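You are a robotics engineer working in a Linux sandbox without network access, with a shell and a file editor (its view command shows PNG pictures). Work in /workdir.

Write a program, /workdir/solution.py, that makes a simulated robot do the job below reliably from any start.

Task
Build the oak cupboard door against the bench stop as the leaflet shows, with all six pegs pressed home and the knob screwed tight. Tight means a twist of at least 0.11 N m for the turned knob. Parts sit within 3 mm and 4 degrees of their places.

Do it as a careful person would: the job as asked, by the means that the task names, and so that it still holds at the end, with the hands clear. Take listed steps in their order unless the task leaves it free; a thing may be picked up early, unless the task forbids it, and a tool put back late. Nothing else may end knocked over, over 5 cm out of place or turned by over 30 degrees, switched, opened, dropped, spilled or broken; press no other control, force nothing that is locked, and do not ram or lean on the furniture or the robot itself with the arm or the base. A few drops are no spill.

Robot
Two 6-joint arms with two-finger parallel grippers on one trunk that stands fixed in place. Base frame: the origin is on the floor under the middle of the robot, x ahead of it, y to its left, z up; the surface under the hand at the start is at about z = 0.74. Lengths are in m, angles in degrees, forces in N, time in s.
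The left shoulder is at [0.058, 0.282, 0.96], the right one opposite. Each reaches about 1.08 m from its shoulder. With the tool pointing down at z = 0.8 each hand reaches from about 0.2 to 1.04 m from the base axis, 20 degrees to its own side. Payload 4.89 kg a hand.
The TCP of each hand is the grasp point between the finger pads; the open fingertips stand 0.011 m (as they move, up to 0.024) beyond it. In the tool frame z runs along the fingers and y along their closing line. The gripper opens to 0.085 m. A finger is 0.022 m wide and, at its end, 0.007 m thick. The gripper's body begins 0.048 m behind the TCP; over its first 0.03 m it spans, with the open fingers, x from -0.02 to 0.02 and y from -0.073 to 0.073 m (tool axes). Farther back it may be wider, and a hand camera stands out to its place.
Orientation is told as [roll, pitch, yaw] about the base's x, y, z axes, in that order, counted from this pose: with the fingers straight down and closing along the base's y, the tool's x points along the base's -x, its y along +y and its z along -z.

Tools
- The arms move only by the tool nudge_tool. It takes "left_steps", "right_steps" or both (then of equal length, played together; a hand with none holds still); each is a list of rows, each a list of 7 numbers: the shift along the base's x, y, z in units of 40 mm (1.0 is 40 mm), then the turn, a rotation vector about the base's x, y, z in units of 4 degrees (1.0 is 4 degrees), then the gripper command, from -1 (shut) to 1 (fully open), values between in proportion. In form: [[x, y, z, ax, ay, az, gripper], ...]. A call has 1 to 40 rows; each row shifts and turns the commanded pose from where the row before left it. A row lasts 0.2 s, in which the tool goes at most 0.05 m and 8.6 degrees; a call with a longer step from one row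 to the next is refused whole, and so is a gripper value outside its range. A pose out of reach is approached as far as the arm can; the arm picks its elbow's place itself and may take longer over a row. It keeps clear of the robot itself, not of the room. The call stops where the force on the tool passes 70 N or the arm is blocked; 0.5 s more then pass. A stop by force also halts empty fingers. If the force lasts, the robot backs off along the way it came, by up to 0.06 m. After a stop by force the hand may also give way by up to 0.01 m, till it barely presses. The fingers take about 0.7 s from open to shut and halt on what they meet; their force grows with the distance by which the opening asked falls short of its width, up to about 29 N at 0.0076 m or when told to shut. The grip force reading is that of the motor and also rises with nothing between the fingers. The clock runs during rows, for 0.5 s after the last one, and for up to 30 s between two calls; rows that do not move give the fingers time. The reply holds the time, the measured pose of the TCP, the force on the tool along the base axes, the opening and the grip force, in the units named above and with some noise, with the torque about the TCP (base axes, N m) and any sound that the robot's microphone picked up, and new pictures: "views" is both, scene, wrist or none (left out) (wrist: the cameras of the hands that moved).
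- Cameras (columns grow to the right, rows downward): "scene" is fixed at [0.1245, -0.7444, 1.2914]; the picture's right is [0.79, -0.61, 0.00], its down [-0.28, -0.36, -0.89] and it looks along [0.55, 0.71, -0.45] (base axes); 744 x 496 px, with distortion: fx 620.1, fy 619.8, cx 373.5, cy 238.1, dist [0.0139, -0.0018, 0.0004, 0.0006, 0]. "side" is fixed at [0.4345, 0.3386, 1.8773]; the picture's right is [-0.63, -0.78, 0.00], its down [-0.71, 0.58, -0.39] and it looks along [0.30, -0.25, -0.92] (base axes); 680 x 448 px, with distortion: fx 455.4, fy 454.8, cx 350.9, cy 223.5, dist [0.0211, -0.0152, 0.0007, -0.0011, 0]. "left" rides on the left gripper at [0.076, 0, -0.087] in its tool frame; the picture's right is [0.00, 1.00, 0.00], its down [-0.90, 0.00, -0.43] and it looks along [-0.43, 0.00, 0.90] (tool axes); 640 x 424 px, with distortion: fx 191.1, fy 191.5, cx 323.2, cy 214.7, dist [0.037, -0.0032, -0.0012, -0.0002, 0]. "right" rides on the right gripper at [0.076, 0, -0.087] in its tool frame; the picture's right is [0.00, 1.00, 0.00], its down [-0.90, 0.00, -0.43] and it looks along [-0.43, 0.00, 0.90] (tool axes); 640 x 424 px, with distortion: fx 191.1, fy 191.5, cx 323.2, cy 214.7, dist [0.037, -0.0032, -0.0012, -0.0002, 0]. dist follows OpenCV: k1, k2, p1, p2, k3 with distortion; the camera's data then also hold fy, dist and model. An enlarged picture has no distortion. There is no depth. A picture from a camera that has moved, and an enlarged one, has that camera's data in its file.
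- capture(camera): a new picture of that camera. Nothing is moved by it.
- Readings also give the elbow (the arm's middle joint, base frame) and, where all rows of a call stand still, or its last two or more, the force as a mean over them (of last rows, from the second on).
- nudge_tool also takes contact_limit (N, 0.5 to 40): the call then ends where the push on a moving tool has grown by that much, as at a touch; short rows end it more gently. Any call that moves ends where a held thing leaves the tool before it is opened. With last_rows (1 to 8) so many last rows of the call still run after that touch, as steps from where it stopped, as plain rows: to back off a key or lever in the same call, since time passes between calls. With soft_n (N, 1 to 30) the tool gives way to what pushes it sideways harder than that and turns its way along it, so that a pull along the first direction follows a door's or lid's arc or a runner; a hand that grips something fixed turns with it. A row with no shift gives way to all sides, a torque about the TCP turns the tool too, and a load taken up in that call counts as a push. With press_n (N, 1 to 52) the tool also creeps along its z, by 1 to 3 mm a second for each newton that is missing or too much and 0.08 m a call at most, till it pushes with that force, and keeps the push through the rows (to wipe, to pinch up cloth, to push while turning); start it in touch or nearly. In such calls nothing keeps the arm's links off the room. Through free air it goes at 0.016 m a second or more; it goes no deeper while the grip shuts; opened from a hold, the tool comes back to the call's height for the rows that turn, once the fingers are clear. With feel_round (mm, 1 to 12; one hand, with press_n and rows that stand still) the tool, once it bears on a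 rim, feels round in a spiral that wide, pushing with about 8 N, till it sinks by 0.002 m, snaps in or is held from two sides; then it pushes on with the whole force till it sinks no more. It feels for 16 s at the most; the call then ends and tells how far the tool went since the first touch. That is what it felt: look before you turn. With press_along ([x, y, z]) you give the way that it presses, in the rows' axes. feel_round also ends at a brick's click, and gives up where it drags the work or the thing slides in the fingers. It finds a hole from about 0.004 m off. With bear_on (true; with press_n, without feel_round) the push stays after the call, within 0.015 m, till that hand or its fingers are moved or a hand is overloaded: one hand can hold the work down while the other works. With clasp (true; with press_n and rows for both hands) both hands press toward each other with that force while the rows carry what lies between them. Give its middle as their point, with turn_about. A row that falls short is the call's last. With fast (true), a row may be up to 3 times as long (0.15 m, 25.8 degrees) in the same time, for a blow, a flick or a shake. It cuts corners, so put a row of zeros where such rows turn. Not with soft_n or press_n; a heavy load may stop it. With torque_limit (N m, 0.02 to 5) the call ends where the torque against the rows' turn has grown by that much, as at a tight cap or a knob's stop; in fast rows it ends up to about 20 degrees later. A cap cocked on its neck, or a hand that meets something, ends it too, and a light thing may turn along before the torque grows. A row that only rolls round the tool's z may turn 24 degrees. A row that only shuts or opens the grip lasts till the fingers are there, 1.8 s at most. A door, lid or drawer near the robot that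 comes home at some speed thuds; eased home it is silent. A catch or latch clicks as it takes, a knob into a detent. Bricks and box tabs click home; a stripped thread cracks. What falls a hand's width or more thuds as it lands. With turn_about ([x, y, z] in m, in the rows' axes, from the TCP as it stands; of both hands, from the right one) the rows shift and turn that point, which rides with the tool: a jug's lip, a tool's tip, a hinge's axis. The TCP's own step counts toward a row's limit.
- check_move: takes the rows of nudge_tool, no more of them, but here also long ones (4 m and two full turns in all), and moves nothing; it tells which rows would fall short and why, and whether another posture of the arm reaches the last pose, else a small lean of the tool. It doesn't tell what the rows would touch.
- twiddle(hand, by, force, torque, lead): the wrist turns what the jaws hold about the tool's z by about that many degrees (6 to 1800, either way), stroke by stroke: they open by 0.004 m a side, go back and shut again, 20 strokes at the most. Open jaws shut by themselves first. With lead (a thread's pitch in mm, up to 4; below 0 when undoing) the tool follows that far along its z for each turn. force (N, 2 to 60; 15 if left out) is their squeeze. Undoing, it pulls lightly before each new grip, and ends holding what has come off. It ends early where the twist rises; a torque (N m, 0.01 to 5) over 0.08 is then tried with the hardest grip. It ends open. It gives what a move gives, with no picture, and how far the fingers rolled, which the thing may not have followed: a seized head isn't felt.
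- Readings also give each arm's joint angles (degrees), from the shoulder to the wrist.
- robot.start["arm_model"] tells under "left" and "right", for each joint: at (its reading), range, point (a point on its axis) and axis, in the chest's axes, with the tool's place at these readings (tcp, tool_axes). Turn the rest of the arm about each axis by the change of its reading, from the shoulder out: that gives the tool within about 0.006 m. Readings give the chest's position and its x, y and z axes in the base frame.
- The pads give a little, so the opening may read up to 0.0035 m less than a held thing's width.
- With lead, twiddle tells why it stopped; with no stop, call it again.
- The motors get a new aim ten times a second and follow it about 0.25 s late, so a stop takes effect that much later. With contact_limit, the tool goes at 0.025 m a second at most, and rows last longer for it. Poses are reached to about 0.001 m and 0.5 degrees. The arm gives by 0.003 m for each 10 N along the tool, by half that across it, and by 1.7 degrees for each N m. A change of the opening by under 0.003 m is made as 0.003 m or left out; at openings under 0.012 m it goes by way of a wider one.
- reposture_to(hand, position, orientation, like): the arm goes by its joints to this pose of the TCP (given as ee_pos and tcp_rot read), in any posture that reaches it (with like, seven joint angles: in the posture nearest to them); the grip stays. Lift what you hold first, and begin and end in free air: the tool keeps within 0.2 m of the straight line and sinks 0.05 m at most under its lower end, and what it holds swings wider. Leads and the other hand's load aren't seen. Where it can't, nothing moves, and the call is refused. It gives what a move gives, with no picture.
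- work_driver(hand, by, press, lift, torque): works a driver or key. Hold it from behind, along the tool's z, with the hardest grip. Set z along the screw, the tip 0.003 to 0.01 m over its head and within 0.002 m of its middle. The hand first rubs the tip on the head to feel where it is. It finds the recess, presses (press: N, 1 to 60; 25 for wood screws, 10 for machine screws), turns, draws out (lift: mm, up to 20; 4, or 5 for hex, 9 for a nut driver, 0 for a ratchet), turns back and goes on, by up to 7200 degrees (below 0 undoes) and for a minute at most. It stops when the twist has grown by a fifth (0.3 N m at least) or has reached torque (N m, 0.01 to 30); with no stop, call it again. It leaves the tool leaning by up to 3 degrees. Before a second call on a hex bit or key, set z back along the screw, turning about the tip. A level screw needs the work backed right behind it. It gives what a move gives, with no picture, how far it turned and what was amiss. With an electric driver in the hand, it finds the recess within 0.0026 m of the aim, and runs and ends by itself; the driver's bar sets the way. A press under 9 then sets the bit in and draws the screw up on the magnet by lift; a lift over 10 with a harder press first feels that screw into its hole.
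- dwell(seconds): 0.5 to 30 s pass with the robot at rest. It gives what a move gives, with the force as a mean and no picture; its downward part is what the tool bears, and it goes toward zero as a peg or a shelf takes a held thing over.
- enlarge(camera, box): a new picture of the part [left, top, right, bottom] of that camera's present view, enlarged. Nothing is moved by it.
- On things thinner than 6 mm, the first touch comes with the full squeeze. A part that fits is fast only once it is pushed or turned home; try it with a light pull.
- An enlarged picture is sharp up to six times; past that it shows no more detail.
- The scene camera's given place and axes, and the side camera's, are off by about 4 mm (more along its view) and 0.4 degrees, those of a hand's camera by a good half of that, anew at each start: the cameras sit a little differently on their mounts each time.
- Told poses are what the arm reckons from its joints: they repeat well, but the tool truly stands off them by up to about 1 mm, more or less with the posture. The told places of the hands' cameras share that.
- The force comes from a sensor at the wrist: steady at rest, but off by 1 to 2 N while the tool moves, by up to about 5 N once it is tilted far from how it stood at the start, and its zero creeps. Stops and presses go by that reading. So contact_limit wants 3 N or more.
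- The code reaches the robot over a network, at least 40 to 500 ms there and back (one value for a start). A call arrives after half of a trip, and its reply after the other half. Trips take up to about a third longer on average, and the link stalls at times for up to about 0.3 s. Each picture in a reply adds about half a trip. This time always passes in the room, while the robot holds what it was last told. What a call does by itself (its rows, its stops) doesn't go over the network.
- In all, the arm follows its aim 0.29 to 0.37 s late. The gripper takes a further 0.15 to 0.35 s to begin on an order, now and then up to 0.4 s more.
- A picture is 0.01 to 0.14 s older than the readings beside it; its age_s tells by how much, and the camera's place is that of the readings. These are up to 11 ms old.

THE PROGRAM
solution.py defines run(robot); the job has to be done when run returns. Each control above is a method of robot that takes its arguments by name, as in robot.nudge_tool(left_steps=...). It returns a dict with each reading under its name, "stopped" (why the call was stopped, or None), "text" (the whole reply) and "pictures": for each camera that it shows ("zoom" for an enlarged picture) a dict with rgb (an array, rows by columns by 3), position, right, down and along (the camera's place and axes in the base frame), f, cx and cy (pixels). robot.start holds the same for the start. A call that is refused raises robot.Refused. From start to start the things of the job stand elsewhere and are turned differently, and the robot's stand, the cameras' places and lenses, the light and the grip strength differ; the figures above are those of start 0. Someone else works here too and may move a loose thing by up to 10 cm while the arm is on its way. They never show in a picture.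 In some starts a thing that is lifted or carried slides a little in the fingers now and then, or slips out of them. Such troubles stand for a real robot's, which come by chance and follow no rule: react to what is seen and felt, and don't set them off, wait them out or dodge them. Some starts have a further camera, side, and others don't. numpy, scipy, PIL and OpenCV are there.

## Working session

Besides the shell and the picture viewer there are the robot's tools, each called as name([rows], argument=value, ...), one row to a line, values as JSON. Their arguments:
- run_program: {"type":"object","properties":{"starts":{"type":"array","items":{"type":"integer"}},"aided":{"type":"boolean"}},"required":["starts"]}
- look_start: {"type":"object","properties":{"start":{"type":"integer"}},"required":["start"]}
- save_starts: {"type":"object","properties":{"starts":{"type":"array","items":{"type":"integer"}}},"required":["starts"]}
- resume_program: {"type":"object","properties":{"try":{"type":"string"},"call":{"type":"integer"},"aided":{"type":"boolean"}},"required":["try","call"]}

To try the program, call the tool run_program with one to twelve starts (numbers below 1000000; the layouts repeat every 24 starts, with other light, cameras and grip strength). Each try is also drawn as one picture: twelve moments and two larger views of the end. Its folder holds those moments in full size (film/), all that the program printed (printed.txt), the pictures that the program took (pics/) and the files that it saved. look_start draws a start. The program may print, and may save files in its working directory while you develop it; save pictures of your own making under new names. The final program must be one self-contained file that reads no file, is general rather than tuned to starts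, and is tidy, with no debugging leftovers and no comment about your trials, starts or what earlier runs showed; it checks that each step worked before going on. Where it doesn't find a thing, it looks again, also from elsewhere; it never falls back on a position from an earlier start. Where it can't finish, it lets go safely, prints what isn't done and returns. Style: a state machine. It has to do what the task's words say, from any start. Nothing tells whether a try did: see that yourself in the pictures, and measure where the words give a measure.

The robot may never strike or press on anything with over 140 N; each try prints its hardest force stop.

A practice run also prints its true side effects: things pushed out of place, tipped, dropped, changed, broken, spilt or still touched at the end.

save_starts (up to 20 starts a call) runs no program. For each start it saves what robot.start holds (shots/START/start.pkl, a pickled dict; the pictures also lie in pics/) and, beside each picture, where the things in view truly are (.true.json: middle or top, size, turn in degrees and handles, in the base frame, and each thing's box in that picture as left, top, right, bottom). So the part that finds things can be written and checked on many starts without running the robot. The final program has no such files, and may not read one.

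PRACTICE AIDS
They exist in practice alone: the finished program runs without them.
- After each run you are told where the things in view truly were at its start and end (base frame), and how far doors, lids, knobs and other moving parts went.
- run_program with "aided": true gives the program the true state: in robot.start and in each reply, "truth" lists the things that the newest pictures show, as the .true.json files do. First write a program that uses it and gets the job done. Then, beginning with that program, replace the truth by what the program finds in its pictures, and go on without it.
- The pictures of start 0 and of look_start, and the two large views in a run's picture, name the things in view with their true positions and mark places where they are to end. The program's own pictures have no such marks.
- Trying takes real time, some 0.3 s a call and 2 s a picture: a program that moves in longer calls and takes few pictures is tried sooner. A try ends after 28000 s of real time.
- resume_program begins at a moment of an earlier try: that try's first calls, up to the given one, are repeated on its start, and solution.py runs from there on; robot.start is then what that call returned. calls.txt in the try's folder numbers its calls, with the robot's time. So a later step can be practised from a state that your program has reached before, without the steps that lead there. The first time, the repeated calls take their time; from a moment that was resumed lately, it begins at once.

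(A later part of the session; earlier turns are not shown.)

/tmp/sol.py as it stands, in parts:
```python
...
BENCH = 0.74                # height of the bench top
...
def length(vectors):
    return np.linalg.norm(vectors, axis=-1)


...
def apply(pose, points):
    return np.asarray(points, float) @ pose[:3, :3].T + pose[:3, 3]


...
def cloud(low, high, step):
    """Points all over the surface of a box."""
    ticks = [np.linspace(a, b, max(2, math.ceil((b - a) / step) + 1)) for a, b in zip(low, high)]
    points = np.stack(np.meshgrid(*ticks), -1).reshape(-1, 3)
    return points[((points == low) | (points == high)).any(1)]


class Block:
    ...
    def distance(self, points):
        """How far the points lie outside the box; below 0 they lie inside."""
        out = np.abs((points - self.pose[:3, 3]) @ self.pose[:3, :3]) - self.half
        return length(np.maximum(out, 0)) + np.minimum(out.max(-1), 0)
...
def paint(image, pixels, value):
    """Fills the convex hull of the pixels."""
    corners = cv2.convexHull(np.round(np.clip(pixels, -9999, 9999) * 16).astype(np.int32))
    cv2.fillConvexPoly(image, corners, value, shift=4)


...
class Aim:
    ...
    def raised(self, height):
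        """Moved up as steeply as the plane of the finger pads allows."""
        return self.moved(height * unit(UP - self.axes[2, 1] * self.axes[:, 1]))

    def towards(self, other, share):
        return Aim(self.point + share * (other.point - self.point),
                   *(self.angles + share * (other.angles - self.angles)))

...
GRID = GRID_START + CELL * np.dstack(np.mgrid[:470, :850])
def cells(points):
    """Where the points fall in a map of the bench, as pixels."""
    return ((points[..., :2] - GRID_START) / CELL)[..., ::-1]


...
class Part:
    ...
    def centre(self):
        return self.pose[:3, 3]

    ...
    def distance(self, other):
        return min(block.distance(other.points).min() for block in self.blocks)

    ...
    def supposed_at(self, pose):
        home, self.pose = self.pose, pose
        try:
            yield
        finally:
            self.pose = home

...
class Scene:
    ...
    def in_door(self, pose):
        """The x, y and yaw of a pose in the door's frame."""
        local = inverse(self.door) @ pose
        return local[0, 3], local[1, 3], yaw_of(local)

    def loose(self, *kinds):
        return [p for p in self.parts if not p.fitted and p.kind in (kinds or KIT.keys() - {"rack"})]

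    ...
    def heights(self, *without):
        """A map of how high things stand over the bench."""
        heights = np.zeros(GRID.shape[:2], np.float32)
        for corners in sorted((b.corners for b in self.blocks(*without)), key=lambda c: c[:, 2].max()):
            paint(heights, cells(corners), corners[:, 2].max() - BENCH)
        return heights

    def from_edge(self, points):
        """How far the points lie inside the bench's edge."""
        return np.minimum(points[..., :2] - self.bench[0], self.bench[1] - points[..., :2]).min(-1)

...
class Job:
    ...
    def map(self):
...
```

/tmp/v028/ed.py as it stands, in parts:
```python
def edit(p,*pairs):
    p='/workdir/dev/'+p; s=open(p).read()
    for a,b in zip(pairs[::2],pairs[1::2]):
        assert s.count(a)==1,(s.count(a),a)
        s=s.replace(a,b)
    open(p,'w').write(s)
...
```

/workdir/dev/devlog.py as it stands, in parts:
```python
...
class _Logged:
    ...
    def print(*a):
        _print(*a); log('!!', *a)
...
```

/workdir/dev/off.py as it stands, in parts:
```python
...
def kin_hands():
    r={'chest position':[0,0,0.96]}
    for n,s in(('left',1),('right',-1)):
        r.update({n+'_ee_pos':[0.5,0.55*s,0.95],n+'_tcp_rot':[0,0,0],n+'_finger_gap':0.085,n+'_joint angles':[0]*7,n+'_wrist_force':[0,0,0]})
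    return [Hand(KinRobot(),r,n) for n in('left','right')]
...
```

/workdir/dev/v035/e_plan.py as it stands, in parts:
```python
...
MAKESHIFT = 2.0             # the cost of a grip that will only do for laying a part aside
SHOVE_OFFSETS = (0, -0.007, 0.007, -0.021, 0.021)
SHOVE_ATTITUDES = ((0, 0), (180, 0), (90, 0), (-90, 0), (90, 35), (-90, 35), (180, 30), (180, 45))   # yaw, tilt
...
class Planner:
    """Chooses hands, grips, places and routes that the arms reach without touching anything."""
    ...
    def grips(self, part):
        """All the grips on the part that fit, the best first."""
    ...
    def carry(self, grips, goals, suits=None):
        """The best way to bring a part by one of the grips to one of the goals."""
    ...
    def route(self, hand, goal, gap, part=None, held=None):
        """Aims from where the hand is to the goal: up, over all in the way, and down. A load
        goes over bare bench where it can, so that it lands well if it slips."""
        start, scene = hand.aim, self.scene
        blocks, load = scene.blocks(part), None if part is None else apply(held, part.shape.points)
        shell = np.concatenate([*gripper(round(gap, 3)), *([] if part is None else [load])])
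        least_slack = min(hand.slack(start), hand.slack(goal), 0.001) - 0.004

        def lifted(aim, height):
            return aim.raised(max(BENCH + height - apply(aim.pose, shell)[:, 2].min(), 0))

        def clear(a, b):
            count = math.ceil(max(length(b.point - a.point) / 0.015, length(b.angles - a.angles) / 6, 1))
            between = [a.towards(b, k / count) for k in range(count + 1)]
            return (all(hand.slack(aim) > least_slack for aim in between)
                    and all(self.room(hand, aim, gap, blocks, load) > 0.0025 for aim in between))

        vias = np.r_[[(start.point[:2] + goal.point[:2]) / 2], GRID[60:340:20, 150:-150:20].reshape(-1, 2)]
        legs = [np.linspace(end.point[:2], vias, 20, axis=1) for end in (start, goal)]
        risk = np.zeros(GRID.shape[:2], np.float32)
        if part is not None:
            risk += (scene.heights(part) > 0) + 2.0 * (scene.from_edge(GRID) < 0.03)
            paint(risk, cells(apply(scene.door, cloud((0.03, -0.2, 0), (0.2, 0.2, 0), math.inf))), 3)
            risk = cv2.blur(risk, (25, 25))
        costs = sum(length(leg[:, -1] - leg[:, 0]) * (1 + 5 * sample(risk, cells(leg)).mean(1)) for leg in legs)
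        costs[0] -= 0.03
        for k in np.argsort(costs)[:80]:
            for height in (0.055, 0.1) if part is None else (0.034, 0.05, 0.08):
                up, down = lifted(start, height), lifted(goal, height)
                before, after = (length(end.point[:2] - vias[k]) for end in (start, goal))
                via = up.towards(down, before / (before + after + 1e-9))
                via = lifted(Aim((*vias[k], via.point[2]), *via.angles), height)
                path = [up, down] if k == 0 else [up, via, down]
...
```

```bash
cd /workdir/dev; cat d_scene.py | sed -n 1,330p
```

```text
# ------------------------------------------------------------------ the bench and what lies on it
CELL, GRID_START = 0.002, np.array([0.28, -0.85])
GRID = GRID_START + CELL * np.dstack(np.mgrid[:470, :850])


def cells(points):
    """Where the points fall in a map of the bench, as pixels."""
    return ((points[..., :2] - GRID_START) / CELL)[..., ::-1]


def places(pixels):
    return GRID_START + CELL * np.asarray(pixels, float)[..., ::-1]


class Part:
    """A piece of the kit. A rail also knows which of its sides (1 left, -1 right) have a groove."""

    def __init__(self, kind, pose, shape=None):
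        self.kind, self.pose, self.shape = kind, pose, shape or SHAPES[kind]
        self.fitted, self.grooves = False, {}

    @property
    def centre(self):
        return self.pose[:3, 3]

    @property
    def points(self):
        return apply(self.pose, self.shape.points)

    @property
    def blocks(self):
        return [Block(self.pose, low, high) for low, high in self.shape.boxes]

    def distance(self, other):
        return min(block.distance(other.points).min() for block in self.blocks)

    @property
    def askew(self):
        """Whether it is an oak part that does not lie flat on the bench."""
        return isinstance(self.shape, Oak) and (self.shape is not SHAPES[self.kind]
                                                or self.pose[2, 2] < 0.999 or self.centre[2] > BENCH + 0.003)

    @property
    def standing(self):
        """Whether it is a peg or the knob with its foot down."""
        return isinstance(self.shape, Turned) and self.pose[2, 0] < -0.9

    @contextlib.contextmanager
    def supposed_at(self, pose):
        home, self.pose = self.pose, pose
        try:
            yield
        finally:
            self.pose = home

    def stands_at(self, point):
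        return self.standing and length((self.centre - point)[:2]) < 0.005

    @property
    def shown(self):
        """Its shape as a camera sees it: a standing peg has its stem in a hole."""
        return PEG_HEAD if self.kind == "peg" and self.standing else self.shape

    @property
    def freedom(self):
        """The ways in which a closer look may correct its pose."""
        return ANY_WAY if self.askew else STANDING if self.standing else LEVEL


def peg_holes(stile):
    return [apply(stile.pose, (k * PITCH, HOLE_IN - WIDTH / 2, THICK)) for k in (0, 1, -1)]


def knob_seat(stile):
    """Where the middle of the knob's head belongs."""
    return apply(stile.pose, (STUD_AT, 0, THICK + SHAPES["knob"].foot))


class Scene:
    """What is known of the bench. The door's frame lies in the middle of the hinge stile's
    mortise face, with its x towards the stop."""

    def __init__(self):
        self.parts = []
        self.doubted = []                   # places where a close look did not find the part expected
        self.hinge = self.stop = self.bench = self.sheet = self.sheet_wide = None

    @property
    def door(self):
        return self.hinge.pose @ flat(0, -WIDTH / 2, 90, 0)

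    def on_door(self, x, y, yaw=0.0):
        return self.door @ flat(x, y, yaw, 0)

    def in_door(self, pose):
        """The x, y and yaw of a pose in the door's frame."""
        local = inverse(self.door) @ pose
        return local[0, 3], local[1, 3], yaw_of(local)

    def loose(self, *kinds):
        return [p for p in self.parts if not p.fitted and p.kind in (kinds or KIT.keys() - {"rack"})]

    def fitted(self, kind):
        return [p for p in self.parts if p.fitted and p.kind == kind]

    def missing(self):
        return collections.Counter(KIT) - collections.Counter(p.kind for p in self.parts)

    def has_room_for(self, part):
        """Whether one of its kind is missing, and no known part of its material lies in its place."""
        spine = apply(part.pose, part.shape.core * (1, 1, 0.5))
        return self.missing()[part.kind] > 0 and not any(
            block.distance(spine).min() < -0.002
            for other in self.parts if other.shape.material == part.shape.material for block in other.blocks)

    @property
    def closing(self):
        """The closing stile, once it is fitted."""
        return next((stile for stile in self.fitted("stile") if stile is not self.hinge), None)

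    def in_sockets(self):
        """The pegs and the knob that might stand in the rack, in the stiles' holes or on the stud."""
        holes = [apply(rack.pose, (u, v, 0.032)) for rack in self.loose("rack") for u, v in RACK_HOLES]
        holes += [hole + 0.012 * UP for stile in self.fitted("stile") for hole in peg_holes(stile)]
        studs = [knob_seat(self.closing) + 0.003 * UP] if self.closing else []
        return [Part("peg", upright(hole)) for hole in holes] + [Part("knob", upright(stud)) for stud in studs]

    def tenon_places(self):
        """The y of each fitted rail's free tenon, in the door's frame."""
        tips = [apply(inverse(self.door) @ rail.pose, [(-0.075, 0, 0), (0.075, 0, 0)]) for rail in self.fitted("rail")]
        return [min(pair.tolist())[1] for pair in tips]

    def uncovered(self, part):
        """An oak part's shape, less the edges that lie inside other parts."""
        shape = copy.copy(part.shape)
        points = apply(part.pose, shape.edges.points)
        shape.edges = shape.edges.where(np.min([b.distance(points) for b in self.blocks(part)], 0) > -0.001)
        return shape

    def refit(self, views):
        """Measures the hinge stile, which takes the whole door along, and then the parts that
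        have some play against it: the closing stile or, before that is on, the rails."""
        fit = Fit(views, self.hinge.shape, self.hinge.pose, 0.004)
        if fit.share() > 0.35:
            change = fit.pose @ inverse(self.hinge.pose)
            for part in self.parts:
                if part.fitted:
                    part.pose = change @ part.pose
        for part in [self.closing] if self.closing else self.fitted("rail"):
            fit = Fit(views, self.uncovered(part), part.pose, 0.003, (0.001, 0.002, 0, 0, 0, 2))
            if fit.share() > 0.35:
                part.pose = fit.pose

    @property
    def stop_blocks(self):
        if self.stop is None:
            return []
        return [Block(self.stop, (x, y, 0), (0.058, y + wide, 0.017))
                for x, y, wide in ((WIDTH, -0.168, 0.336), (0.003, -0.168, 0.022), (0.003, 0.146, 0.022))]

    @property
    def leaflet(self):
        return Block(self.sheet, (0, -self.sheet_wide / 2, 0), (0.15, self.sheet_wide / 2, SHEET_HIGH))

    def blocks(self, *without):
        return self.stop_blocks + [b for p in self.parts if p not in without for b in p.blocks]

    def heights(self, *without):
        """A map of how high things stand over the bench."""
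        heights = np.zeros(GRID.shape[:2], np.float32)
        for corners in sorted((b.corners for b in self.blocks(*without)), key=lambda c: c[:, 2].max()):
            paint(heights, cells(corners), corners[:, 2].max() - BENCH)
        return heights

    def from_edge(self, points):
        """How far the points lie inside the bench's edge."""
        return np.minimum(points[..., :2] - self.bench[0], self.bench[1] - points[..., :2]).min(-1)

    def behind_leaflet(self, eye, points):
        local, eye = apply(inverse(self.sheet), points), apply(inverse(self.sheet), eye)
        share = -eye[0] / np.maximum(local[..., :1] - eye[0], 1e-6)
        crossing = eye + share * (local - eye)
        return ((local[..., 0] > -0.004) & (np.abs(crossing[..., 1]) < self.sheet_wide / 2 + 0.008)
                & (crossing[..., 2] < SHEET_HIGH))


class Survey:
    """Pictures of the whole bench, and the search for the parts in them."""

    def __init__(self, scene, views):
        self.scene, self.views = scene, views
        self.chance = np.random.default_rng()

    def find_fixtures(self):
        """Learns the bench's colour and outline, and where the leaflet stands."""
        probes = cloud((0.55, -0.5, BENCH), (0.9, 0.5, BENCH), 0.01)[None]
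        for hand in {view.hand for view in self.views}:
            seen = [(view, view.project(probes)) for view in self.views if view.hand is hand]
            hand.bench_tint = np.median(np.concatenate([sample(v.tint, p)[v.inside(p)] for v, p in seen]), 0)
            hand.bench_light = np.median(np.concatenate([sample(v.rgb, p)[v.inside(p)] for v, p in seen])[:, 1])
        self.scene.sheet = None
        bench = self.blobs(self.mosaic([v.materials["bench"] for v in self.views], BENCH) > 0.5, 7)
        if not bench:
            raise Trouble("the bench was not seen")
        profiles = [np.unique(coordinate, return_counts=True) for coordinate in bench[0].T]
        self.scene.bench = np.transpose([at[count > 0.4 * count.max()][[0, -1]] for at, count in profiles])
        paper = self.mosaic([v.materials["paper"] for v in self.views], BENCH) > 0.5
        sheet = self.blobs(paper & (self.scene.from_edge(GRID) > 0), 1)
        if not sheet:
            raise Trouble("the leaflet was not seen")
        corners = cv2.approxPolyDP(cv2.convexHull(sheet[0].astype(np.float32)), 0.006, True)[:, 0]
        start, end = max(zip(corners, np.roll(corners, -1, 0)), key=lambda side: side[0][1] - side[1][1])
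        self.scene.sheet_wide = max(float(length(end - start)), 0.41)
        self.scene.sheet = (flat(*(start + end) / 2, bearing(end - start) + 90)
                            @ frame(axes=turn((0, SHEET_LEAN, 0))))

    def sees(self, view, points):
        """The points' pixels, and a weight that favours a steep and free line of sight."""
        pixels = view.project(points)
        weight = view.inside(pixels) * unit(view.eye - points)[..., 2] ** 4
        if self.scene.sheet is not None:
            weight[weight > 0] *= ~self.scene.behind_leaflet(view.eye, points[weight > 0])
        return pixels, weight

    def mosaic(self, images, z):
        """A map of the images' mean, for things at the height z."""
        points = np.dstack([GRID, np.full(GRID.shape[:2], z)])
        total, weights = 0.0, 1e-9
        for view, image in zip(self.views, images):
            band = np.abs(GRID[0, :, 1] - view.eye[1]) < 0.45
            pixels, weight = np.zeros(GRID.shape), np.zeros(GRID.shape[:2])
            pixels[:, band], weight[:, band] = self.sees(view, points[:, band])
            total, weights = total + weight * sample(image, pixels), weights + weight
        return total / weights

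    @staticmethod
    def blobs(mask, least_width):
        """The places of each patch of a map, the largest first."""
        mask = cv2.morphologyEx(mask.astype(np.uint8), cv2.MORPH_OPEN, np.ones((least_width,) * 2, np.uint8))
        count, labels, stats, _ = cv2.connectedComponentsWithStats(mask, connectivity=4)
        order = sorted(range(1, count), key=lambda k: -stats[k, cv2.CC_STAT_AREA])
        return [GRID[labels == k] for k in order if stats[k, cv2.CC_STAT_AREA] >= 20]

    def unexplained(self, view, material):
        """The view's mask of a material, less the parts that are known already."""
        mask = view.materials[material].copy()
        for part in self.scene.parts:
            if part.shape.material == material:
                for block in part.blocks:
                    block.half += 0.002
                    paint(mask, view.project(block.corners), 0)
        return mask

    def leftovers(self, material):
        z, level, width = (TOP, 0.5, 5) if material == "oak" else (BENCH + 0.011, 0.35, 2)
        layer = self.mosaic([self.unexplained(view, material) for view in self.views], z)
        return self.blobs((layer > level) & (self.scene.from_edge(GRID) > 0.012), width)

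    def views_of(self, point, obstacles=()):
        """The best views of a point that the obstacles do not hide."""
        def weight(view):
            ray = point + np.linspace(0.008, 0.05, 15)[:, None] * unit(view.eye - point)
            return (self.sees(view, point[None])[1][0] * view.inside(view.project(point), 12)
                    * all(block.distance(ray).min() > 0 for block in obstacles))

        weights = [weight(view) for view in self.views]
        return [self.views[k] for k in np.argsort(weights)[::-1][:4] if weights[k] > 0]

    def weigh(self, part, reach=0.006, spread=None):
        """Moves a guessed part onto the pictures; tells how well it matches, from 0 to 1."""
        material = part.shape.material
        views = self.views_of(part.centre, [
            block for other in self.scene.parts if material == "walnut" != other.shape.material
            for block in other.blocks if block.distance(part.centre) < 0.03])

        def colour_share(mask_of):
            core = apply(part.pose, part.shown.core)[None]
            return np.mean([sample(mask_of(view), view.project(core)).mean() for view in views])

        if not views or colour_share(lambda view: view.materials[material]) < 0.3:
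            return 0.0
        fit = Fit(views, part.shown, part.pose, reach, spread or part.freedom)
        part.pose = fit.pose
        doubt = 0.15 * sum(length(place - part.centre) < 0.01 for place in self.scene.doubted)
        if material == "walnut":
            return min(fit.share(), colour_share(lambda view: self.unexplained(view, material))) - doubt
        return 0.56 * fit.share("left", "right") + 0.28 * fit.share("front", "back") + 0.16 * max(
            fit.share("hole"), fit.share("front", "back") * (part.kind != "stile")) - doubt

    def accept(self, guesses, least=0.6, most=math.inf, **options):
        """Adds the guessed parts that match well enough, the best first; tells how many."""
        scored = [(self.weigh(part, **options), part) for part in guesses if self.scene.missing()[part.kind]]
        count = 0
        for score, part in sorted(scored, key=lambda pair: -pair[0]):
            if score >= least and count < most and self.scene.has_room_for(part):
                self.scene.parts.append(part)
                count += 1
        return count

    def guesses(self, blob, material):
        """Parts that might lie squarely where the patch is."""
        middle, size, yaw = cv2.minAreaRect(blob.astype(np.float32))
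        yaw += 90 * (size[1] > size[0])
        if material == "oak":
            for kind in ("stile", "rack", "rail", "board"):
                shape = SHAPES[kind]
                if (shape.body - 0.02 < max(size) < np.ptp(shape.points[:, 0]) + 0.02
                        and abs(min(size) - shape.width) < 0.014):
                    spare = (max(size) - shape.body) / 2
                    for shift in (0, spare, -spare) if abs(spare) > 0.005 else (0,):
                        yield from (Part(kind, flat(*(middle + shift * heading(yaw)[:2]), yaw + flip))
                                    for flip in (0, 180)[:1 + (kind == "stile")])
        else:
            yield Part("knob", upright((*middle, BENCH + SHAPES["knob"].foot)))
            for way in (yaw, yaw + 180):
                yield Part("peg", flat(*(middle - 0.008 * heading(way)[:2]), way, BENCH + SHAPES["peg"].width / 2))

    def hunt(self, kind, shape, seeds):
        """Guesses for a part that lies any way on top of the known things, by a narrowing random search."""
        heights = cv2.erode(self.scene.heights(), np.ones((2, 2), np.uint8))
        rim = shape.rim.where(slice(None, None, len(shape.rim.points) // 36))
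        views = self.views_of(np.array([*seeds.mean(0), TOP]))[:3]
        images = [np.log(view.red + 10) if shape.material == "oak" else view.redness / 300 for view in views]
        size = np.ptp(shape.points[:, 0])
        scatter = np.array([0.003, 0.003, 0.4 / size, 0.3 / size, 7 * (shape.material == "oak")])

        def posed(tries):
            axes = Rotation.from_euler("ZYX", tries[:, 2:], degrees=True).as_matrix()
```

```bash
cd /workdir/dev; ls; cat mk.sh; cat off.py | head -60; ls ../runs | tail -30
```

```text
a_base.py
b_view.py
c_arm.py
d_scene.py
devlog.py
e_plan.py
ed.py
f_skills.py
g_job.py
mk.sh
mont.py
off.py
old
old2
restore.py
t1.py
t10.py
t11.py
t2.py
t3.py
t4.py
t5.py
t6.py
t7.py
t8.py
t9.py
tr.sh
v026
v028
v029
v031
v033
v035
vf.py
why.sh
#!/bin/bash
# usage: mk.sh [final | extra-python-line]
cd /workdir/dev
cat a_base.py b_view.py c_arm.py d_scene.py e_plan.py f_skills.py g_job.py > /tmp/sol.py
if [ "$1" != final ]; then cat devlog.py >> /tmp/sol.py; echo "$1" >> /tmp/sol.py; fi
python3 -m py_compile /tmp/sol.py && cp /tmp/sol.py ../solution.py && wc -l ../solution.py
# offline helpers: from off import * gives the solution's names, load(run, dump), view(run, n, hands)
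import pickle,glob,sys,time,os
_src=''.join(open(f'/workdir/dev/{n}.py').read() for n in 'a_base b_view c_arm d_scene e_plan f_skills g_job'.split())
open('/tmp/offsol.py','w').write(_src)
exec(compile(_src,'/tmp/offsol.py','exec'))
class FH:
    def __init__(s,name,d=None):
        s.name=name; s.offset=np.zeros(3); s.mount=np.zeros(6); s.gap=0.085
        if d is not None: s.mount,s.offset,s.bench_tint,s.bench_light=d[:4]
def rundir(run):
    return sorted(glob.glob(f'/workdir/runs/{run}*'))[-1] if not os.path.isdir(f'/workdir/runs/{run}') else f'/workdir/runs/{run}'
def view(run,n,H):
    p=pickle.load(open(f'{rundir(run)}/v{n:04d}.pkl','rb')); v=View.__new__(View)
    v.rgb=cv2.imdecode(p['png'],1); v.f,v.centre,v.told,v.told_tool,v.gap,v.hand=p['f'],p['centre'],p['told'],p['told_tool'],p['gap'],H[p['hand']]; v.n=n
    return v
def load(run,name='end'):
    d=pickle.load(open(f'{rundir(run)}/{name}.pkl','rb')); sc=Scene()
    H={n:FH(n,x) for n,x in d['hands'].items()}
    for kind,pose,fitted,grooves,shp in d['parts']:
        p=Part(kind,pose,ON_EDGE[kind] if shp else None); p.fitted,p.grooves=fitted,grooves; sc.parts.append(p)
    st=[p for p in sc.parts if p.kind=='stile' and p.fitted]
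    sc.hinge=max(st,key=lambda p:p.centre[0]) if st else None
    sc.stop,sc.bench,sc.sheet,sc.sheet_wide=d['stop'],d['bench'],d['sheet'],d['sheet_wide']
    if sc.bench is not None and sc.bench.shape!=(2,2):
        b=GRID[(GRID@sc.bench[:,:2].T+sc.bench[:,2]).max(-1)<0]
        sc.bench=np.transpose([at[c>0.4*c.max()][[0,-1]] for at,c in [np.unique(x,return_counts=True) for x in b.T]])
    return sc,H,d
def survey(run,name='end'):
    sc,H,d=load(run,name); return Survey(sc,[view(run,n,H) for n in d['views']]),H,d
def show(p):
    return f'({p[0,3]*1000:.1f} {p[1,3]*1000:.1f} {(p[2,3]-BENCH)*1000:.1f} y{yaw_of(p):.1f} p{-math.degrees(math.asin(np.clip(p[2,0],-1,1))):.0f} r{math.degrees(math.asin(np.clip(p[2,1],-1,1))):.0f})'
def crop(v,centre,half=0.035,size=260,parts=(),img=None,gain=1.0):
    c=v.project(np.array(centre)); r=v.f*half/length(v.eye-centre); k=size/(2*r)
    M=np.array([[k,0,size/2-k*c[0]],[0,k,size/2-k*c[1]]])
    src=v.rgb[...,::-1] if img is None else cv2.cvtColor(np.clip(img,0,255).astype(np.uint8),cv2.COLOR_GRAY2BGR)
    out=cv2.warpAffine(np.clip(src*gain,0,255).astype(np.uint8),M,(size,size),flags=cv2.INTER_CUBIC)
    for p in parts:
        o=p.shape.outline(apply(inverse(p.pose),v.eye))
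        for q in v.project(apply(p.pose,o.points))@M[:,:2].T+M[:,2]:
            cv2.circle(out,tuple(np.round(q).astype(int)),0,(0,255,0),1)
    cv2.putText(out,str(v.n),(3,12),0,0.4,(255,255,0)); return out
def sheet(name,tiles,cols):
    tiles=list(tiles); tiles+=[np.zeros_like(tiles[0])]*(-len(tiles)%cols)
    cv2.imwrite(name,np.vstack([np.hstack(tiles[i:i+cols]) for i in range(0,len(tiles),cols)]))
class KinRobot:
    class Refused(Exception): pass
def kin_hands():
    r={'chest position':[0,0,0.96]}
    for n,s in(('left',1),('right',-1)):
        r.update({n+'_ee_pos':[0.5,0.55*s,0.95],n+'_tcp_rot':[0,0,0],n+'_finger_gap':0.085,n+'_joint angles':[0]*7,n+'_wrist_force':[0,0,0]})
    return [Hand(KinRobot(),r,n) for n in('left','right')]
def plot(sc,name='/tmp/a.png',extra=(),box=(0.35,1.25,-0.7,0.7),k=700):
    im=np.full((int((box[1]-box[0])*k),int((box[3]-box[2])*k),3),60,np.uint8)
    px=lambda p:np.stack([(box[3]-p[...,1])*k,(box[1]-p[...,0])*k],-1)
    g=GRID[::2,::2]; 
    for q in px(g[np.abs(sc.from_edge(g))<0.002]): cv2.circle(im,tuple(q.astype(int)),0,(200,200,200))
    paint(im,px(sc.leaflet.corners),(90,90,110)); paint(im,px(apply(sc.sheet,cloud((0,-sc.sheet_wide/2,0),(0.002,sc.sheet_wide/2,SHEET_HIGH),9))),(230,230,230))
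    for b in sc.stop_blocks: paint(im,px(b.corners),(80,90,130))
    for p in sorted(sc.parts,key=lambda p:p.points[:,2].max()):
        for b in p.blocks: paint(im,px(b.corners),(40,60,200) if p.shape.material=='walnut' else (90,190,230) if not p.fitted else (60,140,170))
036_start71
036_start78
036_start81
037_start500016
037_start500017
037_start500018
037_start500019
037_start500020
037_start500021
037_start500022
037_start500023
037_start500024
037_start500025
037_start500026
037_start500027
038_start500022
039_start500028
039_start500029
039_start500030
039_start500031
039_start500032
039_start500033
039_start500034
039_start500035
039_start500036
039_start500037
039_start500038
039_start500039
040_start500035
041_start500035
```

```bash
cd /workdir/dev; cat g_job.py; ls ../runs/036_start71 | head -30; ls ../runs/036_start71 | grep -c '^j'
```

```text
# ------------------------------------------------------------------ the job
class State(enum.Enum):
    SURVEY = "mapping the bench"
    CALIBRATE = "calibrating the cameras"
    MAP = "finding the parts"
    RAILS = "the rails in the hinge stile"
    HINGE_PEGS = "the pegs in the hinge stile"
    BOARDS = "the boards in their grooves"
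    CLOSING_STILE = "the closing stile on the rails"
    CLOSING_PEGS = "the pegs in the closing stile"
    KNOB = "the knob screwed tight"
    SQUARE_UP = "the door against the stop"
    LOOK_OVER = "looking the door over"
    RECOVER = "letting go"
    WITHDRAW = "lifting the hands clear"
    GIVE_UP = "giving up"
    DONE = "done"


STEPS = [State.RAILS, State.HINGE_PEGS, State.BOARDS, State.CLOSING_STILE,
         State.CLOSING_PEGS, State.KNOB, State.SQUARE_UP]
LANES = (0.0, PITCH, -PITCH)
MOST_ACTIONS, MOST_TROUBLES, MOST_TROUBLES_IN_A_ROW = 250, 30, 8


class Job:
    """The state machine. A step's state does one action, chosen by where the parts lie, and
    names the next state; so a step can be taken up again from whatever a mishap leaves."""

    def __init__(self, robot):
        readings = dict(robot.start)
        self.mishaps = (Trouble, robot.Refused, ValueError, cv2.error)     # the last two: a useless picture
        self.scene = Scene()
        self.planner = Planner(self.scene, [Hand(robot, readings, name) for name in ("left", "right")])
        self.hands = Hands(robot, self.scene, self.planner)
        self.step, self.pictures, self.lost_at = STEPS[0], None, None
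        self.troubles = self.in_a_row = self.fruitless_looks = self.pinches = 0
        self.progress, self.skews = 0, []

    def run(self):
        state = State.SURVEY
        for _ in range(MOST_ACTIONS):
            if state in (State.DONE, State.GIVE_UP):
                break
            if state in STEPS:
                self.step = state
            try:
                state = getattr(self, state.name.lower())()
            except self.mishaps as trouble:
                print(f"{state.value}: {trouble}")
                state = self.after_trouble(state)
        if state is State.DONE:
            print("The door is built.")
        else:
            self.give_up()

    def after_trouble(self, state):
        fitted = sum(part.fitted for part in self.scene.parts)
        self.in_a_row = 1 if fitted > self.progress else self.in_a_row + 1
        self.troubles, self.progress = self.troubles + 1, max(fitted, self.progress)
        if self.hands.last_aim:
            self.planner.failed.append(self.hands.last_aim)
        if self.hands.holding:
            self.lost_at = self.hands.holding.hand.aim.point
        self.hands.last_aim = None
        if self.troubles > MOST_TROUBLES or self.in_a_row > MOST_TROUBLES_IN_A_ROW:
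            return State.GIVE_UP
        return State.WITHDRAW if state is State.RECOVER else State.RECOVER

    def recover(self):
        if self.scene.sheet is not None:
            self.hands.let_go()
        return State.SURVEY

    def withdraw(self):
        self.hands.holding = None
        for hand in self.planner.hands:
            if not hand.parked:
                hand.withdraw()
        return State.RECOVER

    def give_up(self):
        try:
            self.recover()
        except self.mishaps:
            self.withdraw()
        print("Not done:", "; ".join(step.value for step in STEPS[STEPS.index(self.step):]))

    # -------------------------------------------------------------- seeing
    def survey(self):
        self.pictures = self.hands.survey((0, 0.06, -0.06)[(self.in_a_row // 2 + self.fruitless_looks) % 3])
        return State.CALIBRATE if self.scene.stop is None else State.MAP

    def calibrate(self):
        """Calibrates both cameras on the closing stile, and makes both hands agree on the hinge stile."""
        scene, (first, second) = self.scene, self.planner.hands
        self.pictures.find_fixtures()
        self.pictures.find_stiles()
        self.hands.calibrate(first, scene.loose("stile")[0])
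        scene.hinge.pose = self.hands.locate_hinge(first)
        self.hands.calibrate(second, scene.loose("stile")[0])
        second.offset[:2] = (scene.hinge.pose - self.hands.locate_hinge(second))[:2, 3]
        scene.stop = scene.door
        self.pictures.find_fixtures()
        return State.MAP

    def map(self):
        self.pictures.find_all(self.lost_at)
        missing = self.scene.missing()
        if missing and self.fruitless_looks < 2:
            print("Looking again for:", ", ".join(missing))
            self.fruitless_looks += 1
            self.hands.let_go()
            return State.SURVEY
        self.fruitless_looks = 0
        return self.step

    # -------------------------------------------------------------- moving parts about
    def lay_aside(self, part, useful=lambda: True):
        """Takes the part to a free place; if no grip fits, makes room round it."""
        carry = self.planner.lay_aside(part, self.planner.grips(part), useful)
        others = sorted((other for other in self.scene.loose() if other is not part), key=part.distance)
        for other in others[:3]:
            if not carry and part.distance(other) < 0.04:
                carry = self.planner.lay_aside(other, self.planner.grips(other))
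        if carry:
            self.hands.lay(carry)
        else:
            self.work_free(part)

    def work_free(self, part):
        """Rolls or pushes a part towards a place where a grip fits."""
        roll = self.planner.roll(part) if part.kind == "peg" and abs(part.pose[2, 0]) < 0.3 else None
        shove = None if roll and roll.cost < MAKESHIFT else self.planner.shove(part)
        if roll and (not shove or roll.cost < shove.cost + 0.5):
            self.hands.roll(part, roll)
        elif shove:
            self.hands.shove(part, shove)
        else:
            raise Trouble(f"no hand gets at the {part.kind}")

    def in_the_way(self, part, y, half_width):
        """The loose parts in a lane of the door, and those that lie askew anywhere."""
        lane = Block(self.scene.door, (-DOOR_DEEP, y - half_width, 0), (WIDTH, y + half_width, 0.1))
        return [other for other in self.scene.loose()
                if other is not part and (other.askew or lane.distance(other.points).min() < 0)]

    def best_carry(self, parts, goals, suits=None):
        """The best carry of one of the parts to one of the goals. If there is none, a part is
        moved to where it is handier, and the step has to ask again."""
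        if not parts:
            raise Trouble("a part for this step was not found")

        def plan(part):
            firm = [grip for grip in self.planner.grips(part) if grip.cost < MAKESHIFT]
            return self.planner.carry(firm, goals(part), suits)

        carry = min(filter(None, map(plan, parts)), key=lambda c: c.cost, default=None)
        if not carry:
            part = max(parts, key=lambda p: bool(self.planner.grips(p)))
            self.lay_aside(part, lambda: plan(part))
        return carry

    def line_up(self, seats, start, half_width):
        """Works towards having one of the parts in a clear lane before one of its seats
        (x, y, yaw in the door's frame). Gives that part and seat once it is so."""
        scene = self.scene
        if not seats:
            raise Trouble("a part for this step was not found")

        def lined_up(part, seat):
            x, y, yaw = scene.in_door(part.pose)
            return (not part.askew and start - 0.015 < x < seat[0] + 0.005
                    and abs(y - seat[1]) < 0.012 and abs(wrap(yaw - seat[2])) < 8)

        options = [(part, seat, self.in_the_way(part, seat[1], half_width)) for part, seat in seats]
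        part, seat, blockers = min(options, key=lambda o: (not lined_up(*o[:2]), len(o[2])))
        if blockers:
            self.lay_aside(max(blockers, key=lambda p: (p.points[:, 2].max() * p.askew, bool(self.planner.grips(p)))))
        elif lined_up(part, seat):
            return part, seat
        else:
            free = [(part, seat) for part, seat, blockers in options if not blockers]
            carry = self.best_carry(list(dict(free)),
                                    lambda p: [scene.on_door(start, *seat[1:]) for part, seat in free if part is p])
            if carry:
                self.hands.lay(carry)
        return None, None

    # -------------------------------------------------------------- the leaflet's steps
    def rails(self):
        scene = self.scene
        taken = [round(scene.in_door(rail.pose)[1] / PITCH) * PITCH for rail in scene.fitted("rail")]
        if len(taken) == len(LANES):
            return State.HINGE_PEGS
        for rail, side in itertools.product(scene.loose("rail"), (1, -1)):
            if side not in rail.grooves:
                seen = None if rail.askew else self.hands.sees_groove(rail, side)
                if seen is None:
                    self.lay_aside(rail)
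                    rail.grooves = {}
                else:
                    rail.grooves[side] = seen
                return State.RAILS
        # A groove has to face each neighbouring lane, and no other way.
        free = [y for y in LANES if y not in taken]
        if (collections.Counter(sum(rail.grooves.values()) for rail in scene.loose("rail"))
                - collections.Counter(1 + (y == 0) for y in free)):
            for rail in scene.loose("rail"):
                rail.grooves = {}
            raise Trouble("the grooves that were seen do not add up")
        seats = [(rail, (-RAIL_BODY / 2, y, yaw)) for rail in scene.loose("rail") for y in free
                 for yaw, left in ((0, 1), (180, -1)) if (rail.grooves[left], rail.grooves[-left]) == (y <= 0, y >= 0)]
        rail, seat = self.line_up(seats, -0.11, 0.05)
        if rail:
            self.hands.slide(rail, seat, -RAIL_LEN / 2, seat[0])
            self.hands.inspect(rail, seat)
        return State.RAILS

    def peg(self, stile):
        """One action on the stile's pegs; tells whether all three are home."""
        scene, depth = self.scene, 0.013
        holes = [hole for hole in peg_holes(stile) if not any(peg.stands_at(hole) for peg in scene.fitted("peg"))]
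        for peg, hole in itertools.product(scene.loose("peg"), holes):
            if peg.stands_at(hole):
                self.hands.press_peg(peg, hole)
                return False
        if holes:
            goals = [upright(holes[0] + (SHAPES["peg"].foot - depth) * UP, spin) for spin in range(0, 360, 20)]
            carry = self.best_carry(scene.loose("peg"), lambda peg: goals)
            if carry:
                self.hands.stand_peg(carry, stile, depth)
        return not holes

    def hinge_pegs(self):
        return State.BOARDS if self.peg(self.scene.hinge) else State.HINGE_PEGS

    def boards(self):
        scene = self.scene
        rails = sorted(scene.tenon_places())
        counts = [sum(scene.in_door(board.pose)[1] * side > 0 for board in scene.fitted("board")) for side in (-1, 1)]
        row = min(counts)
        if row == 3:
            return State.CLOSING_STILE
        seats = [(board, (-WIDTH * (row + 0.5), (rails[bay] + rails[bay + 1]) / 2, yaw))
                 for board in scene.loose("board") for bay in (0, 1) if counts[bay] == row for yaw in (90, -90)]
        board, seat = self.line_up(seats, -0.175, 0.055)
        entry = -RAIL_BODY - WIDTH / 2
        if board and scene.in_door(board.pose)[0] < entry + 0.005:
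            self.hands.slide(board, seat, entry, min(seat[0] - 0.024, -0.07))
        elif board:
            self.hands.push(board, seat, 0.03)
            self.hands.inspect(board, (seat[0], math.copysign(PITCH / 2, seat[1]), seat[2]))
        return State.BOARDS

    def closing_stile(self):
        scene = self.scene
        if scene.closing:
            return State.CLOSING_PEGS if self.frame_is_true() else State.CLOSING_STILE
        errors = np.array([wrap(y, PITCH) for y in scene.tenon_places()])
        entry = WIDTH / -2 - (RAIL_LEN + RAIL_BODY) / 2
        stile, seat = self.line_up([(stile, (STILE_SEAT[0], (errors.min() + errors.max()) / 2, 90))
                                    for stile in scene.loose("stile")], -0.18, 0.155)
        if stile and scene.in_door(stile.pose)[0] > entry + 0.005:
            self.hands.push(stile, seat, FULL_GAP)
            self.hands.inspect(stile, STILE_SEAT)
        elif stile and max(np.ptp(errors), *np.abs(errors)) > 0.0016 and self.pinches < 4 + 2 * self.in_a_row:
            worst, self.pinches = np.argmax(np.abs(errors)), self.pinches + 1
            self.hands.straighten(scene.fitted("rail")[worst], scene.tenon_places()[worst] - errors[worst])
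            scene.refit([self.hands.view_door(-0.1, 0)])
        elif stile:
            self.hands.slide(stile, seat, entry, entry + 0.009)
        return State.CLOSING_STILE

    def frame_is_true(self):
        """Tells whether the frame is square and closed; if it is not, pushes the closing stile to make it so."""
        stile = self.scene.closing
        x, y, _ = self.scene.in_door(stile.pose)
        if abs(y) > 0.0015 and len(self.skews) < 5:
            beyond = 0.6 * sum(abs(skew) for skew in self.skews if skew * y > 0)
            self.skews.append(y)
            self.hands.push_along(stile, math.copysign(1, y), min(beyond, 0.003))
        elif abs(x - STILE_SEAT[0]) <= HOME_WITHIN:
            return True
        self.hands.push(stile, STILE_SEAT, 0.05)
        self.hands.inspect(stile, STILE_SEAT)
        return False

    def closing_pegs(self):
        return State.KNOB if self.peg(self.scene.closing) else State.CLOSING_PEGS

    def knob(self):
        seat = knob_seat(self.scene.closing)
        if self.scene.fitted("knob"):
            return State.SQUARE_UP
        for knob in self.scene.loose("knob"):
            if knob.stands_at(seat):
                if self.hands.tighten(knob):
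                    self.hands.check_knob_down(knob, seat)
                return State.KNOB

        def suits(grip, aim):
            return abs(aim.tilt) + abs(aim.lean) < 2 and grip.hand.slack(Aim(aim.point, aim.yaw - FIRST_TURN)) > 0

        goals = [upright(seat, spin) for spin in range(0, 360, 20)]
        carry = self.best_carry(self.scene.loose("knob"), lambda knob: goals, suits)
        if carry:
            self.hands.start_knob(carry, self.scene.closing)
        return State.KNOB

    def square_up(self):
        self.hands.push(self.scene.closing, STILE_SEAT, 0.05)
        self.hands.inspect(self.scene.closing, STILE_SEAT)
        return State.LOOK_OVER

    def look_over(self):
        """Checks that the finished door lies true against the stop, and takes the hands away."""
        scene, stile = self.scene, self.scene.closing
        if not self.frame_is_true():
            return State.LOOK_OVER
        x, y, yaw = scene.in_door(scene.stop)
        if x > 0.0015 or max(abs(y), abs(scene.in_door(stile.pose)[1])) > 0.0025 or abs(yaw) > 1:
            raise Trouble("the door does not lie square against the stop")
        self.hands.let_go()
        return State.DONE


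def run(robot):
    Job(robot).run()
calls.txt
end.pkl
film
film.png
j0065.pkl
j0067.pkl
j0070.pkl
j0072.pkl
j0074.pkl
j0076.pkl
j0078.pkl
j0086.pkl
j0094.pkl
j0102.pkl
j0111.pkl
j0119.pkl
j0127.pkl
j0136.pkl
j0144.pkl
j0153.pkl
j0161.pkl
j0172.pkl
j0176.pkl
j0188.pkl
j0193.pkl
j0205.pkl
j0210.pkl
j0219.pkl
j0225.pkl
j0231.pkl
57
```

```bash
cd /workdir/dev; grep -n "def aim" -A6 c_arm.py | head -40; grep -n "route(" *.py | grep -v "^t[0-9]"; grep -n "def lay" -A28 f_skills.py | head -80
```

```text
90:    def aim(self):
91-        joints = self.read("joint angles")
92-        return Aim.of(self.pose, self.side * (joints[6] - joints[0]))
93-
94-    @property
95-    def gap(self):
96-        return self.read("finger_gap")
--
106:    def aim_for(self, pose):
107-        """The aim for a tool pose, with the wrist the way round that it can turn."""
108-        aim = Aim.of(pose, 0)
109-        return Aim.of(pose, self.wrist(aim)[0])
110-
111-    def wrist(self, aim):
112-        """The arm's swing, the middle of its wrist as seen from its base, and the last link's way."""
e_plan.py:271:    def route(self, hand, goal, gap, part=None, held=None):
f_skills.py:17:            hand.travel(self.planner.route(hand, aim, grip.width, grip.part, grip.held), 0.0)
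f_skills.py:19:            hand.travel(self.planner.route(hand, aim, gap), gap)
f_skills.py:24:                hand.travel(self.planner.route(hand, hand.parking, min(hand.opening, FULL_GAP)), FULL_GAP)
200:    def lay(self, carry):
201-        """Lays the part on the bench."""
202-        hand, part = carry.grip.hand, carry.grip.part
203-        aim = self.fetch(carry, 0.03)
204-        if not hand.feel(aim.raised(-0.004), limit=4):
205-            hand.feel(aim.raised(-0.02), limit=4)
206-        if hand.aim.point[2] - aim.point[2] > 0.01:
207-            raise Trouble(f"the {part.kind} did not come down on the bench")
208-        self.release()
209-        if part.shape in ON_EDGE.values():
210-            hand.set_gap(0.04)
211-            raise Trouble(f"the {part.kind} was tipped onto its face and has to be looked for")
212-        part.pose = frame((*part.centre[:2], carry.goal[2, 3]), carry.goal[:3, :3])
213-        self.measure(hand, part)
214-
215-    def roll(self, peg, stroke):
216-        """Rolls a peg aside under the fingertips."""
217-        hand, before = stroke.hand, peg.centre
218-        self.last_aim = hand, stroke.aim
219-        self.go(hand, stroke.aim.raised(0.03), 0.0)
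220-        if not hand.feel(stroke.aim.raised(-0.003), limit=3) or hand.aim.point[2] > stroke.aim.point[2] + 0.003:
221-            raise Trouble("the fingers did not come down on the peg")
222-        pressed = hand.aim.raised(-0.002)
223-        end = pressed.moved(2 * stroke.shift)
224-        hand.move(pressed, end, speed=0.03)
225-        hand.travel([end.raised(HOVER)], 0.04)
226-        peg.pose = frame(stroke.shift) @ peg.pose
227-        self.measure(hand, peg)
228-        if (peg.centre - before) @ unit(stroke.shift) < 0.002:
```

```bash
cd /workdir/dev; cat > /tmp/e.py <<'EOF'
from ed import edit
edit('e_plan.py', '''    def route(self, hand, goal, gap, part=None, held=None):
''', '''    def landing_risk(self, part, sweep):
        """A map of how badly it would end if a part that reaches so far from the hand fell there:
        on other parts, off the bench, behind the stop, or on a round part, which would shoot away."""
        scene = self.scene
        risk = ((scene.heights(part) > 0) + 2.0 * (scene.from_edge(GRID) < 0.03)).astype(np.float32)
        paint(risk, cells(apply(scene.door, cloud((0.03, -0.2, 0), (0.2, 0.2, 0), math.inf))), 3)
        for other in scene.loose("peg", "knob"):
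            if other is not part and (other.kind == "knob" or not other.standing):
                away = length(GRID - other.centre[:2])
                risk += (away < sweep + 0.015) * PEG_RISK * 0.03 / np.maximum(away, 0.03)
        return cv2.blur(risk, (25, 25))

    def route(self, hand, goal, gap, part=None, held=None):
''')
edit('e_plan.py', '''        risk = np.zeros(GRID.shape[:2], np.float32)
        if part is not None:
            risk += (scene.heights(part) > 0) + 2.0 * (scene.from_edge(GRID) < 0.03)
            paint(risk, cells(apply(scene.door, cloud((0.03, -0.2, 0), (0.2, 0.2, 0), math.inf))), 3)
            risk = cv2.blur(risk, (25, 25))
''', '''        risk = self.landing_risk(part, length(load[:, :2]).max()) if part else np.zeros(GRID.shape[:2], np.float32)
''')
edit('e_plan.py', '''        start, scene = hand.aim, self.scene
        blocks, load = scene.blocks(part), None if part is None else apply(held, part.shape.points)
''', '''        start, blocks = hand.aim, self.scene.blocks(part)
        load = None if part is None else apply(held, part.shape.points)
''')
edit('e_plan.py', '''SHOVE_OFFSETS =''', '''PEG_RISK = 6.0
SHOVE_OFFSETS =''')
EOF
PYTHONPATH=. python3 /tmp/e.py
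cat > t12.py <<'EOF'
import sys,off
from off import *
from multiprocessing import Pool
class H2(Hand):
    aim=property(lambda s:s._aim)
def job(run):
    dumps=sorted(os.path.basename(f)[:-4] for f in glob.glob(f'/workdir/runs/{run}/j*.pkl'))
    out=[]
    for a,b in zip(dumps,dumps[1:]):
        sa,_,_=load(run,a); sb,_,_=load(run,b)
        if len(sa.parts)!=len(sb.parts) or sa.stop is None: continue
        mv=[(p,q) for p,q in zip(sa.parts,sb.parts) if p.kind==q.kind and length(p.centre-q.centre)>0.03]
        if len(mv)!=1 or not isinstance(mv[0][0].shape,Oak) or mv[0][1].fitted: continue
        p,q=mv[0]
        x,y,yaw=sa.in_door(p.pose); x2,y2,_=sa.in_door(q.pose)
        if abs(y-y2)<0.01 and x>-0.2: continue
        hands=kin_hands(); pl=Planner(sa,hands)
        c=pl.carry([g for g in pl.grips(p) if g.cost<MAKESHIFT],[q.pose])
        if not c: continue
        h=c.grip.hand; h.__class__=H2; h._aim=c.grip.aim
        res=[]
        for w in (0,3,6,12):
            off.PEG_RISK=w
            try: path=[h._aim]+pl.route(h,c.aim.raised(0.03),c.grip.width,p,c.grip.held)
            except Trouble: res=None; break
            tot=hit=oak=edge=0
            for u,v in zip(path[1:],path[2:]):
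                d=length((u.point-v.point)[:2]); n=max(int(d/0.005),1)
                for k in range(n):
                    pose=u.towards(v,(k+.5)/n).pose@c.grip.held; pose[2,3]=BENCH
                    with p.supposed_at(pose):
                        near=lambda ps,m:any(min(bl.distance(o.centre*(1,1,0)+(0,0,BENCH+.01)).min() for bl in p.blocks)<m for o in ps)
                        hit+=d/n*near([o for o in sa.loose('peg','knob') if o.kind=='knob' or not o.standing],0.018)
                        oak+=d/n*any(o is not p and o.shape.material=='oak' and length(o.centre-p.centre)<.3 and p.distance(o)<0 for o in sa.parts)
                        edge+=d/n*(sa.from_edge(p.centre)<0.03)
                    tot+=d/n
            res.append((tot,hit,oak,edge))
        if res: out.append(res)
    return out
if __name__=='__main__':
    runs=[os.path.basename(r) for r in sorted(glob.glob('/workdir/runs/03[56]_*'))]
    with Pool(os.cpu_count()) as P: R=P.map(job,runs)
    R=np.array([r for x in R for r in x]); print(R.shape)
    print('total, over peg, over oak, edge'); print(R.sum(0).round(2))
    print('mean share'); print((R[:,:,1:]/np.maximum(R[:,:,:1],.01)).mean(0).round(3))
EOF
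nproc; time timeout 550 python3 t12.py
```

```text
2
(277, 4, 4)
total, over peg, over oak, edge
[[8.221e+01 4.370e+00 1.763e+01 1.000e-02]
 [8.513e+01 9.300e-01 2.022e+01 8.000e-02]
 [8.602e+01 4.500e-01 2.103e+01 3.600e-01]
 [8.747e+01 3.900e-01 2.237e+01 1.420e+00]]
mean share
[[0.04  0.175 0.   ]
 [0.007 0.198 0.001]
 [0.004 0.202 0.002]
 [0.003 0.211 0.008]]
real	1m27.211s
user	2m39.283s
sys	0m8.629s
```

```bash
cd /workdir/dev; cat > /tmp/e.py <<'EOF'
from ed import edit
edit('e_plan.py', '''PEG_RISK = 6.0
''', '')
edit('e_plan.py', '''risk += (away < sweep + 0.015) * PEG_RISK * 0.03 / np.maximum(away, 0.03)''', '''risk += 4 * (away < sweep + 0.015) / np.maximum(away / 0.03, 1)''')
EOF
PYTHONPATH=. python3 /tmp/e.py; ./mk.sh final; diff v035/solution_final.py ../solution.py; md5sum ../solution.py; awk 'length>120' ../solution.py | wc -l
```

```text
2201 ../solution.py
1371a1372,1383
>     def landing_risk(self, part, sweep):
>         """A map of how badly it would end if a part that reaches so far from the hand fell there:
>         on other parts, off the bench, behind the stop, or on a round part, which would shoot away."""
>         scene = self.scene
>         risk = ((scene.heights(part) > 0) + 2.0 * (scene.from_edge(GRID) < 0.03)).astype(np.float32)
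>         paint(risk, cells(apply(scene.door, cloud((0.03, -0.2, 0), (0.2, 0.2, 0), math.inf))), 3)
>         for other in scene.loose("peg", "knob"):
>             if other is not part and (other.kind == "knob" or not other.standing):
>                 away = length(GRID - other.centre[:2])
>                 risk += 4 * (away < sweep + 0.015) / np.maximum(away / 0.03, 1)
>         return cv2.blur(risk, (25, 25))
> 
1375,1376c1387,1388
<         start, scene = hand.aim, self.scene
<         blocks, load = scene.blocks(part), None if part is None else apply(held, part.shape.points)
---
>         start, blocks = hand.aim, self.scene.blocks(part)
>         load = None if part is None else apply(held, part.shape.points)
1391,1395c1403
<         risk = np.zeros(GRID.shape[:2], np.float32)
<         if part is not None:
<             risk += (scene.heights(part) > 0) + 2.0 * (scene.from_edge(GRID) < 0.03)
<             paint(risk, cells(apply(scene.door, cloud((0.03, -0.2, 0), (0.2, 0.2, 0), math.inf))), 3)
<             risk = cv2.blur(risk, (25, 25))
---
>         risk = self.landing_risk(part, length(load[:, :2]).max()) if part else np.zeros(GRID.shape[:2], np.float32)
7fd866c2f48d45303c98d283afc5f722  ../solution.py
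0
```

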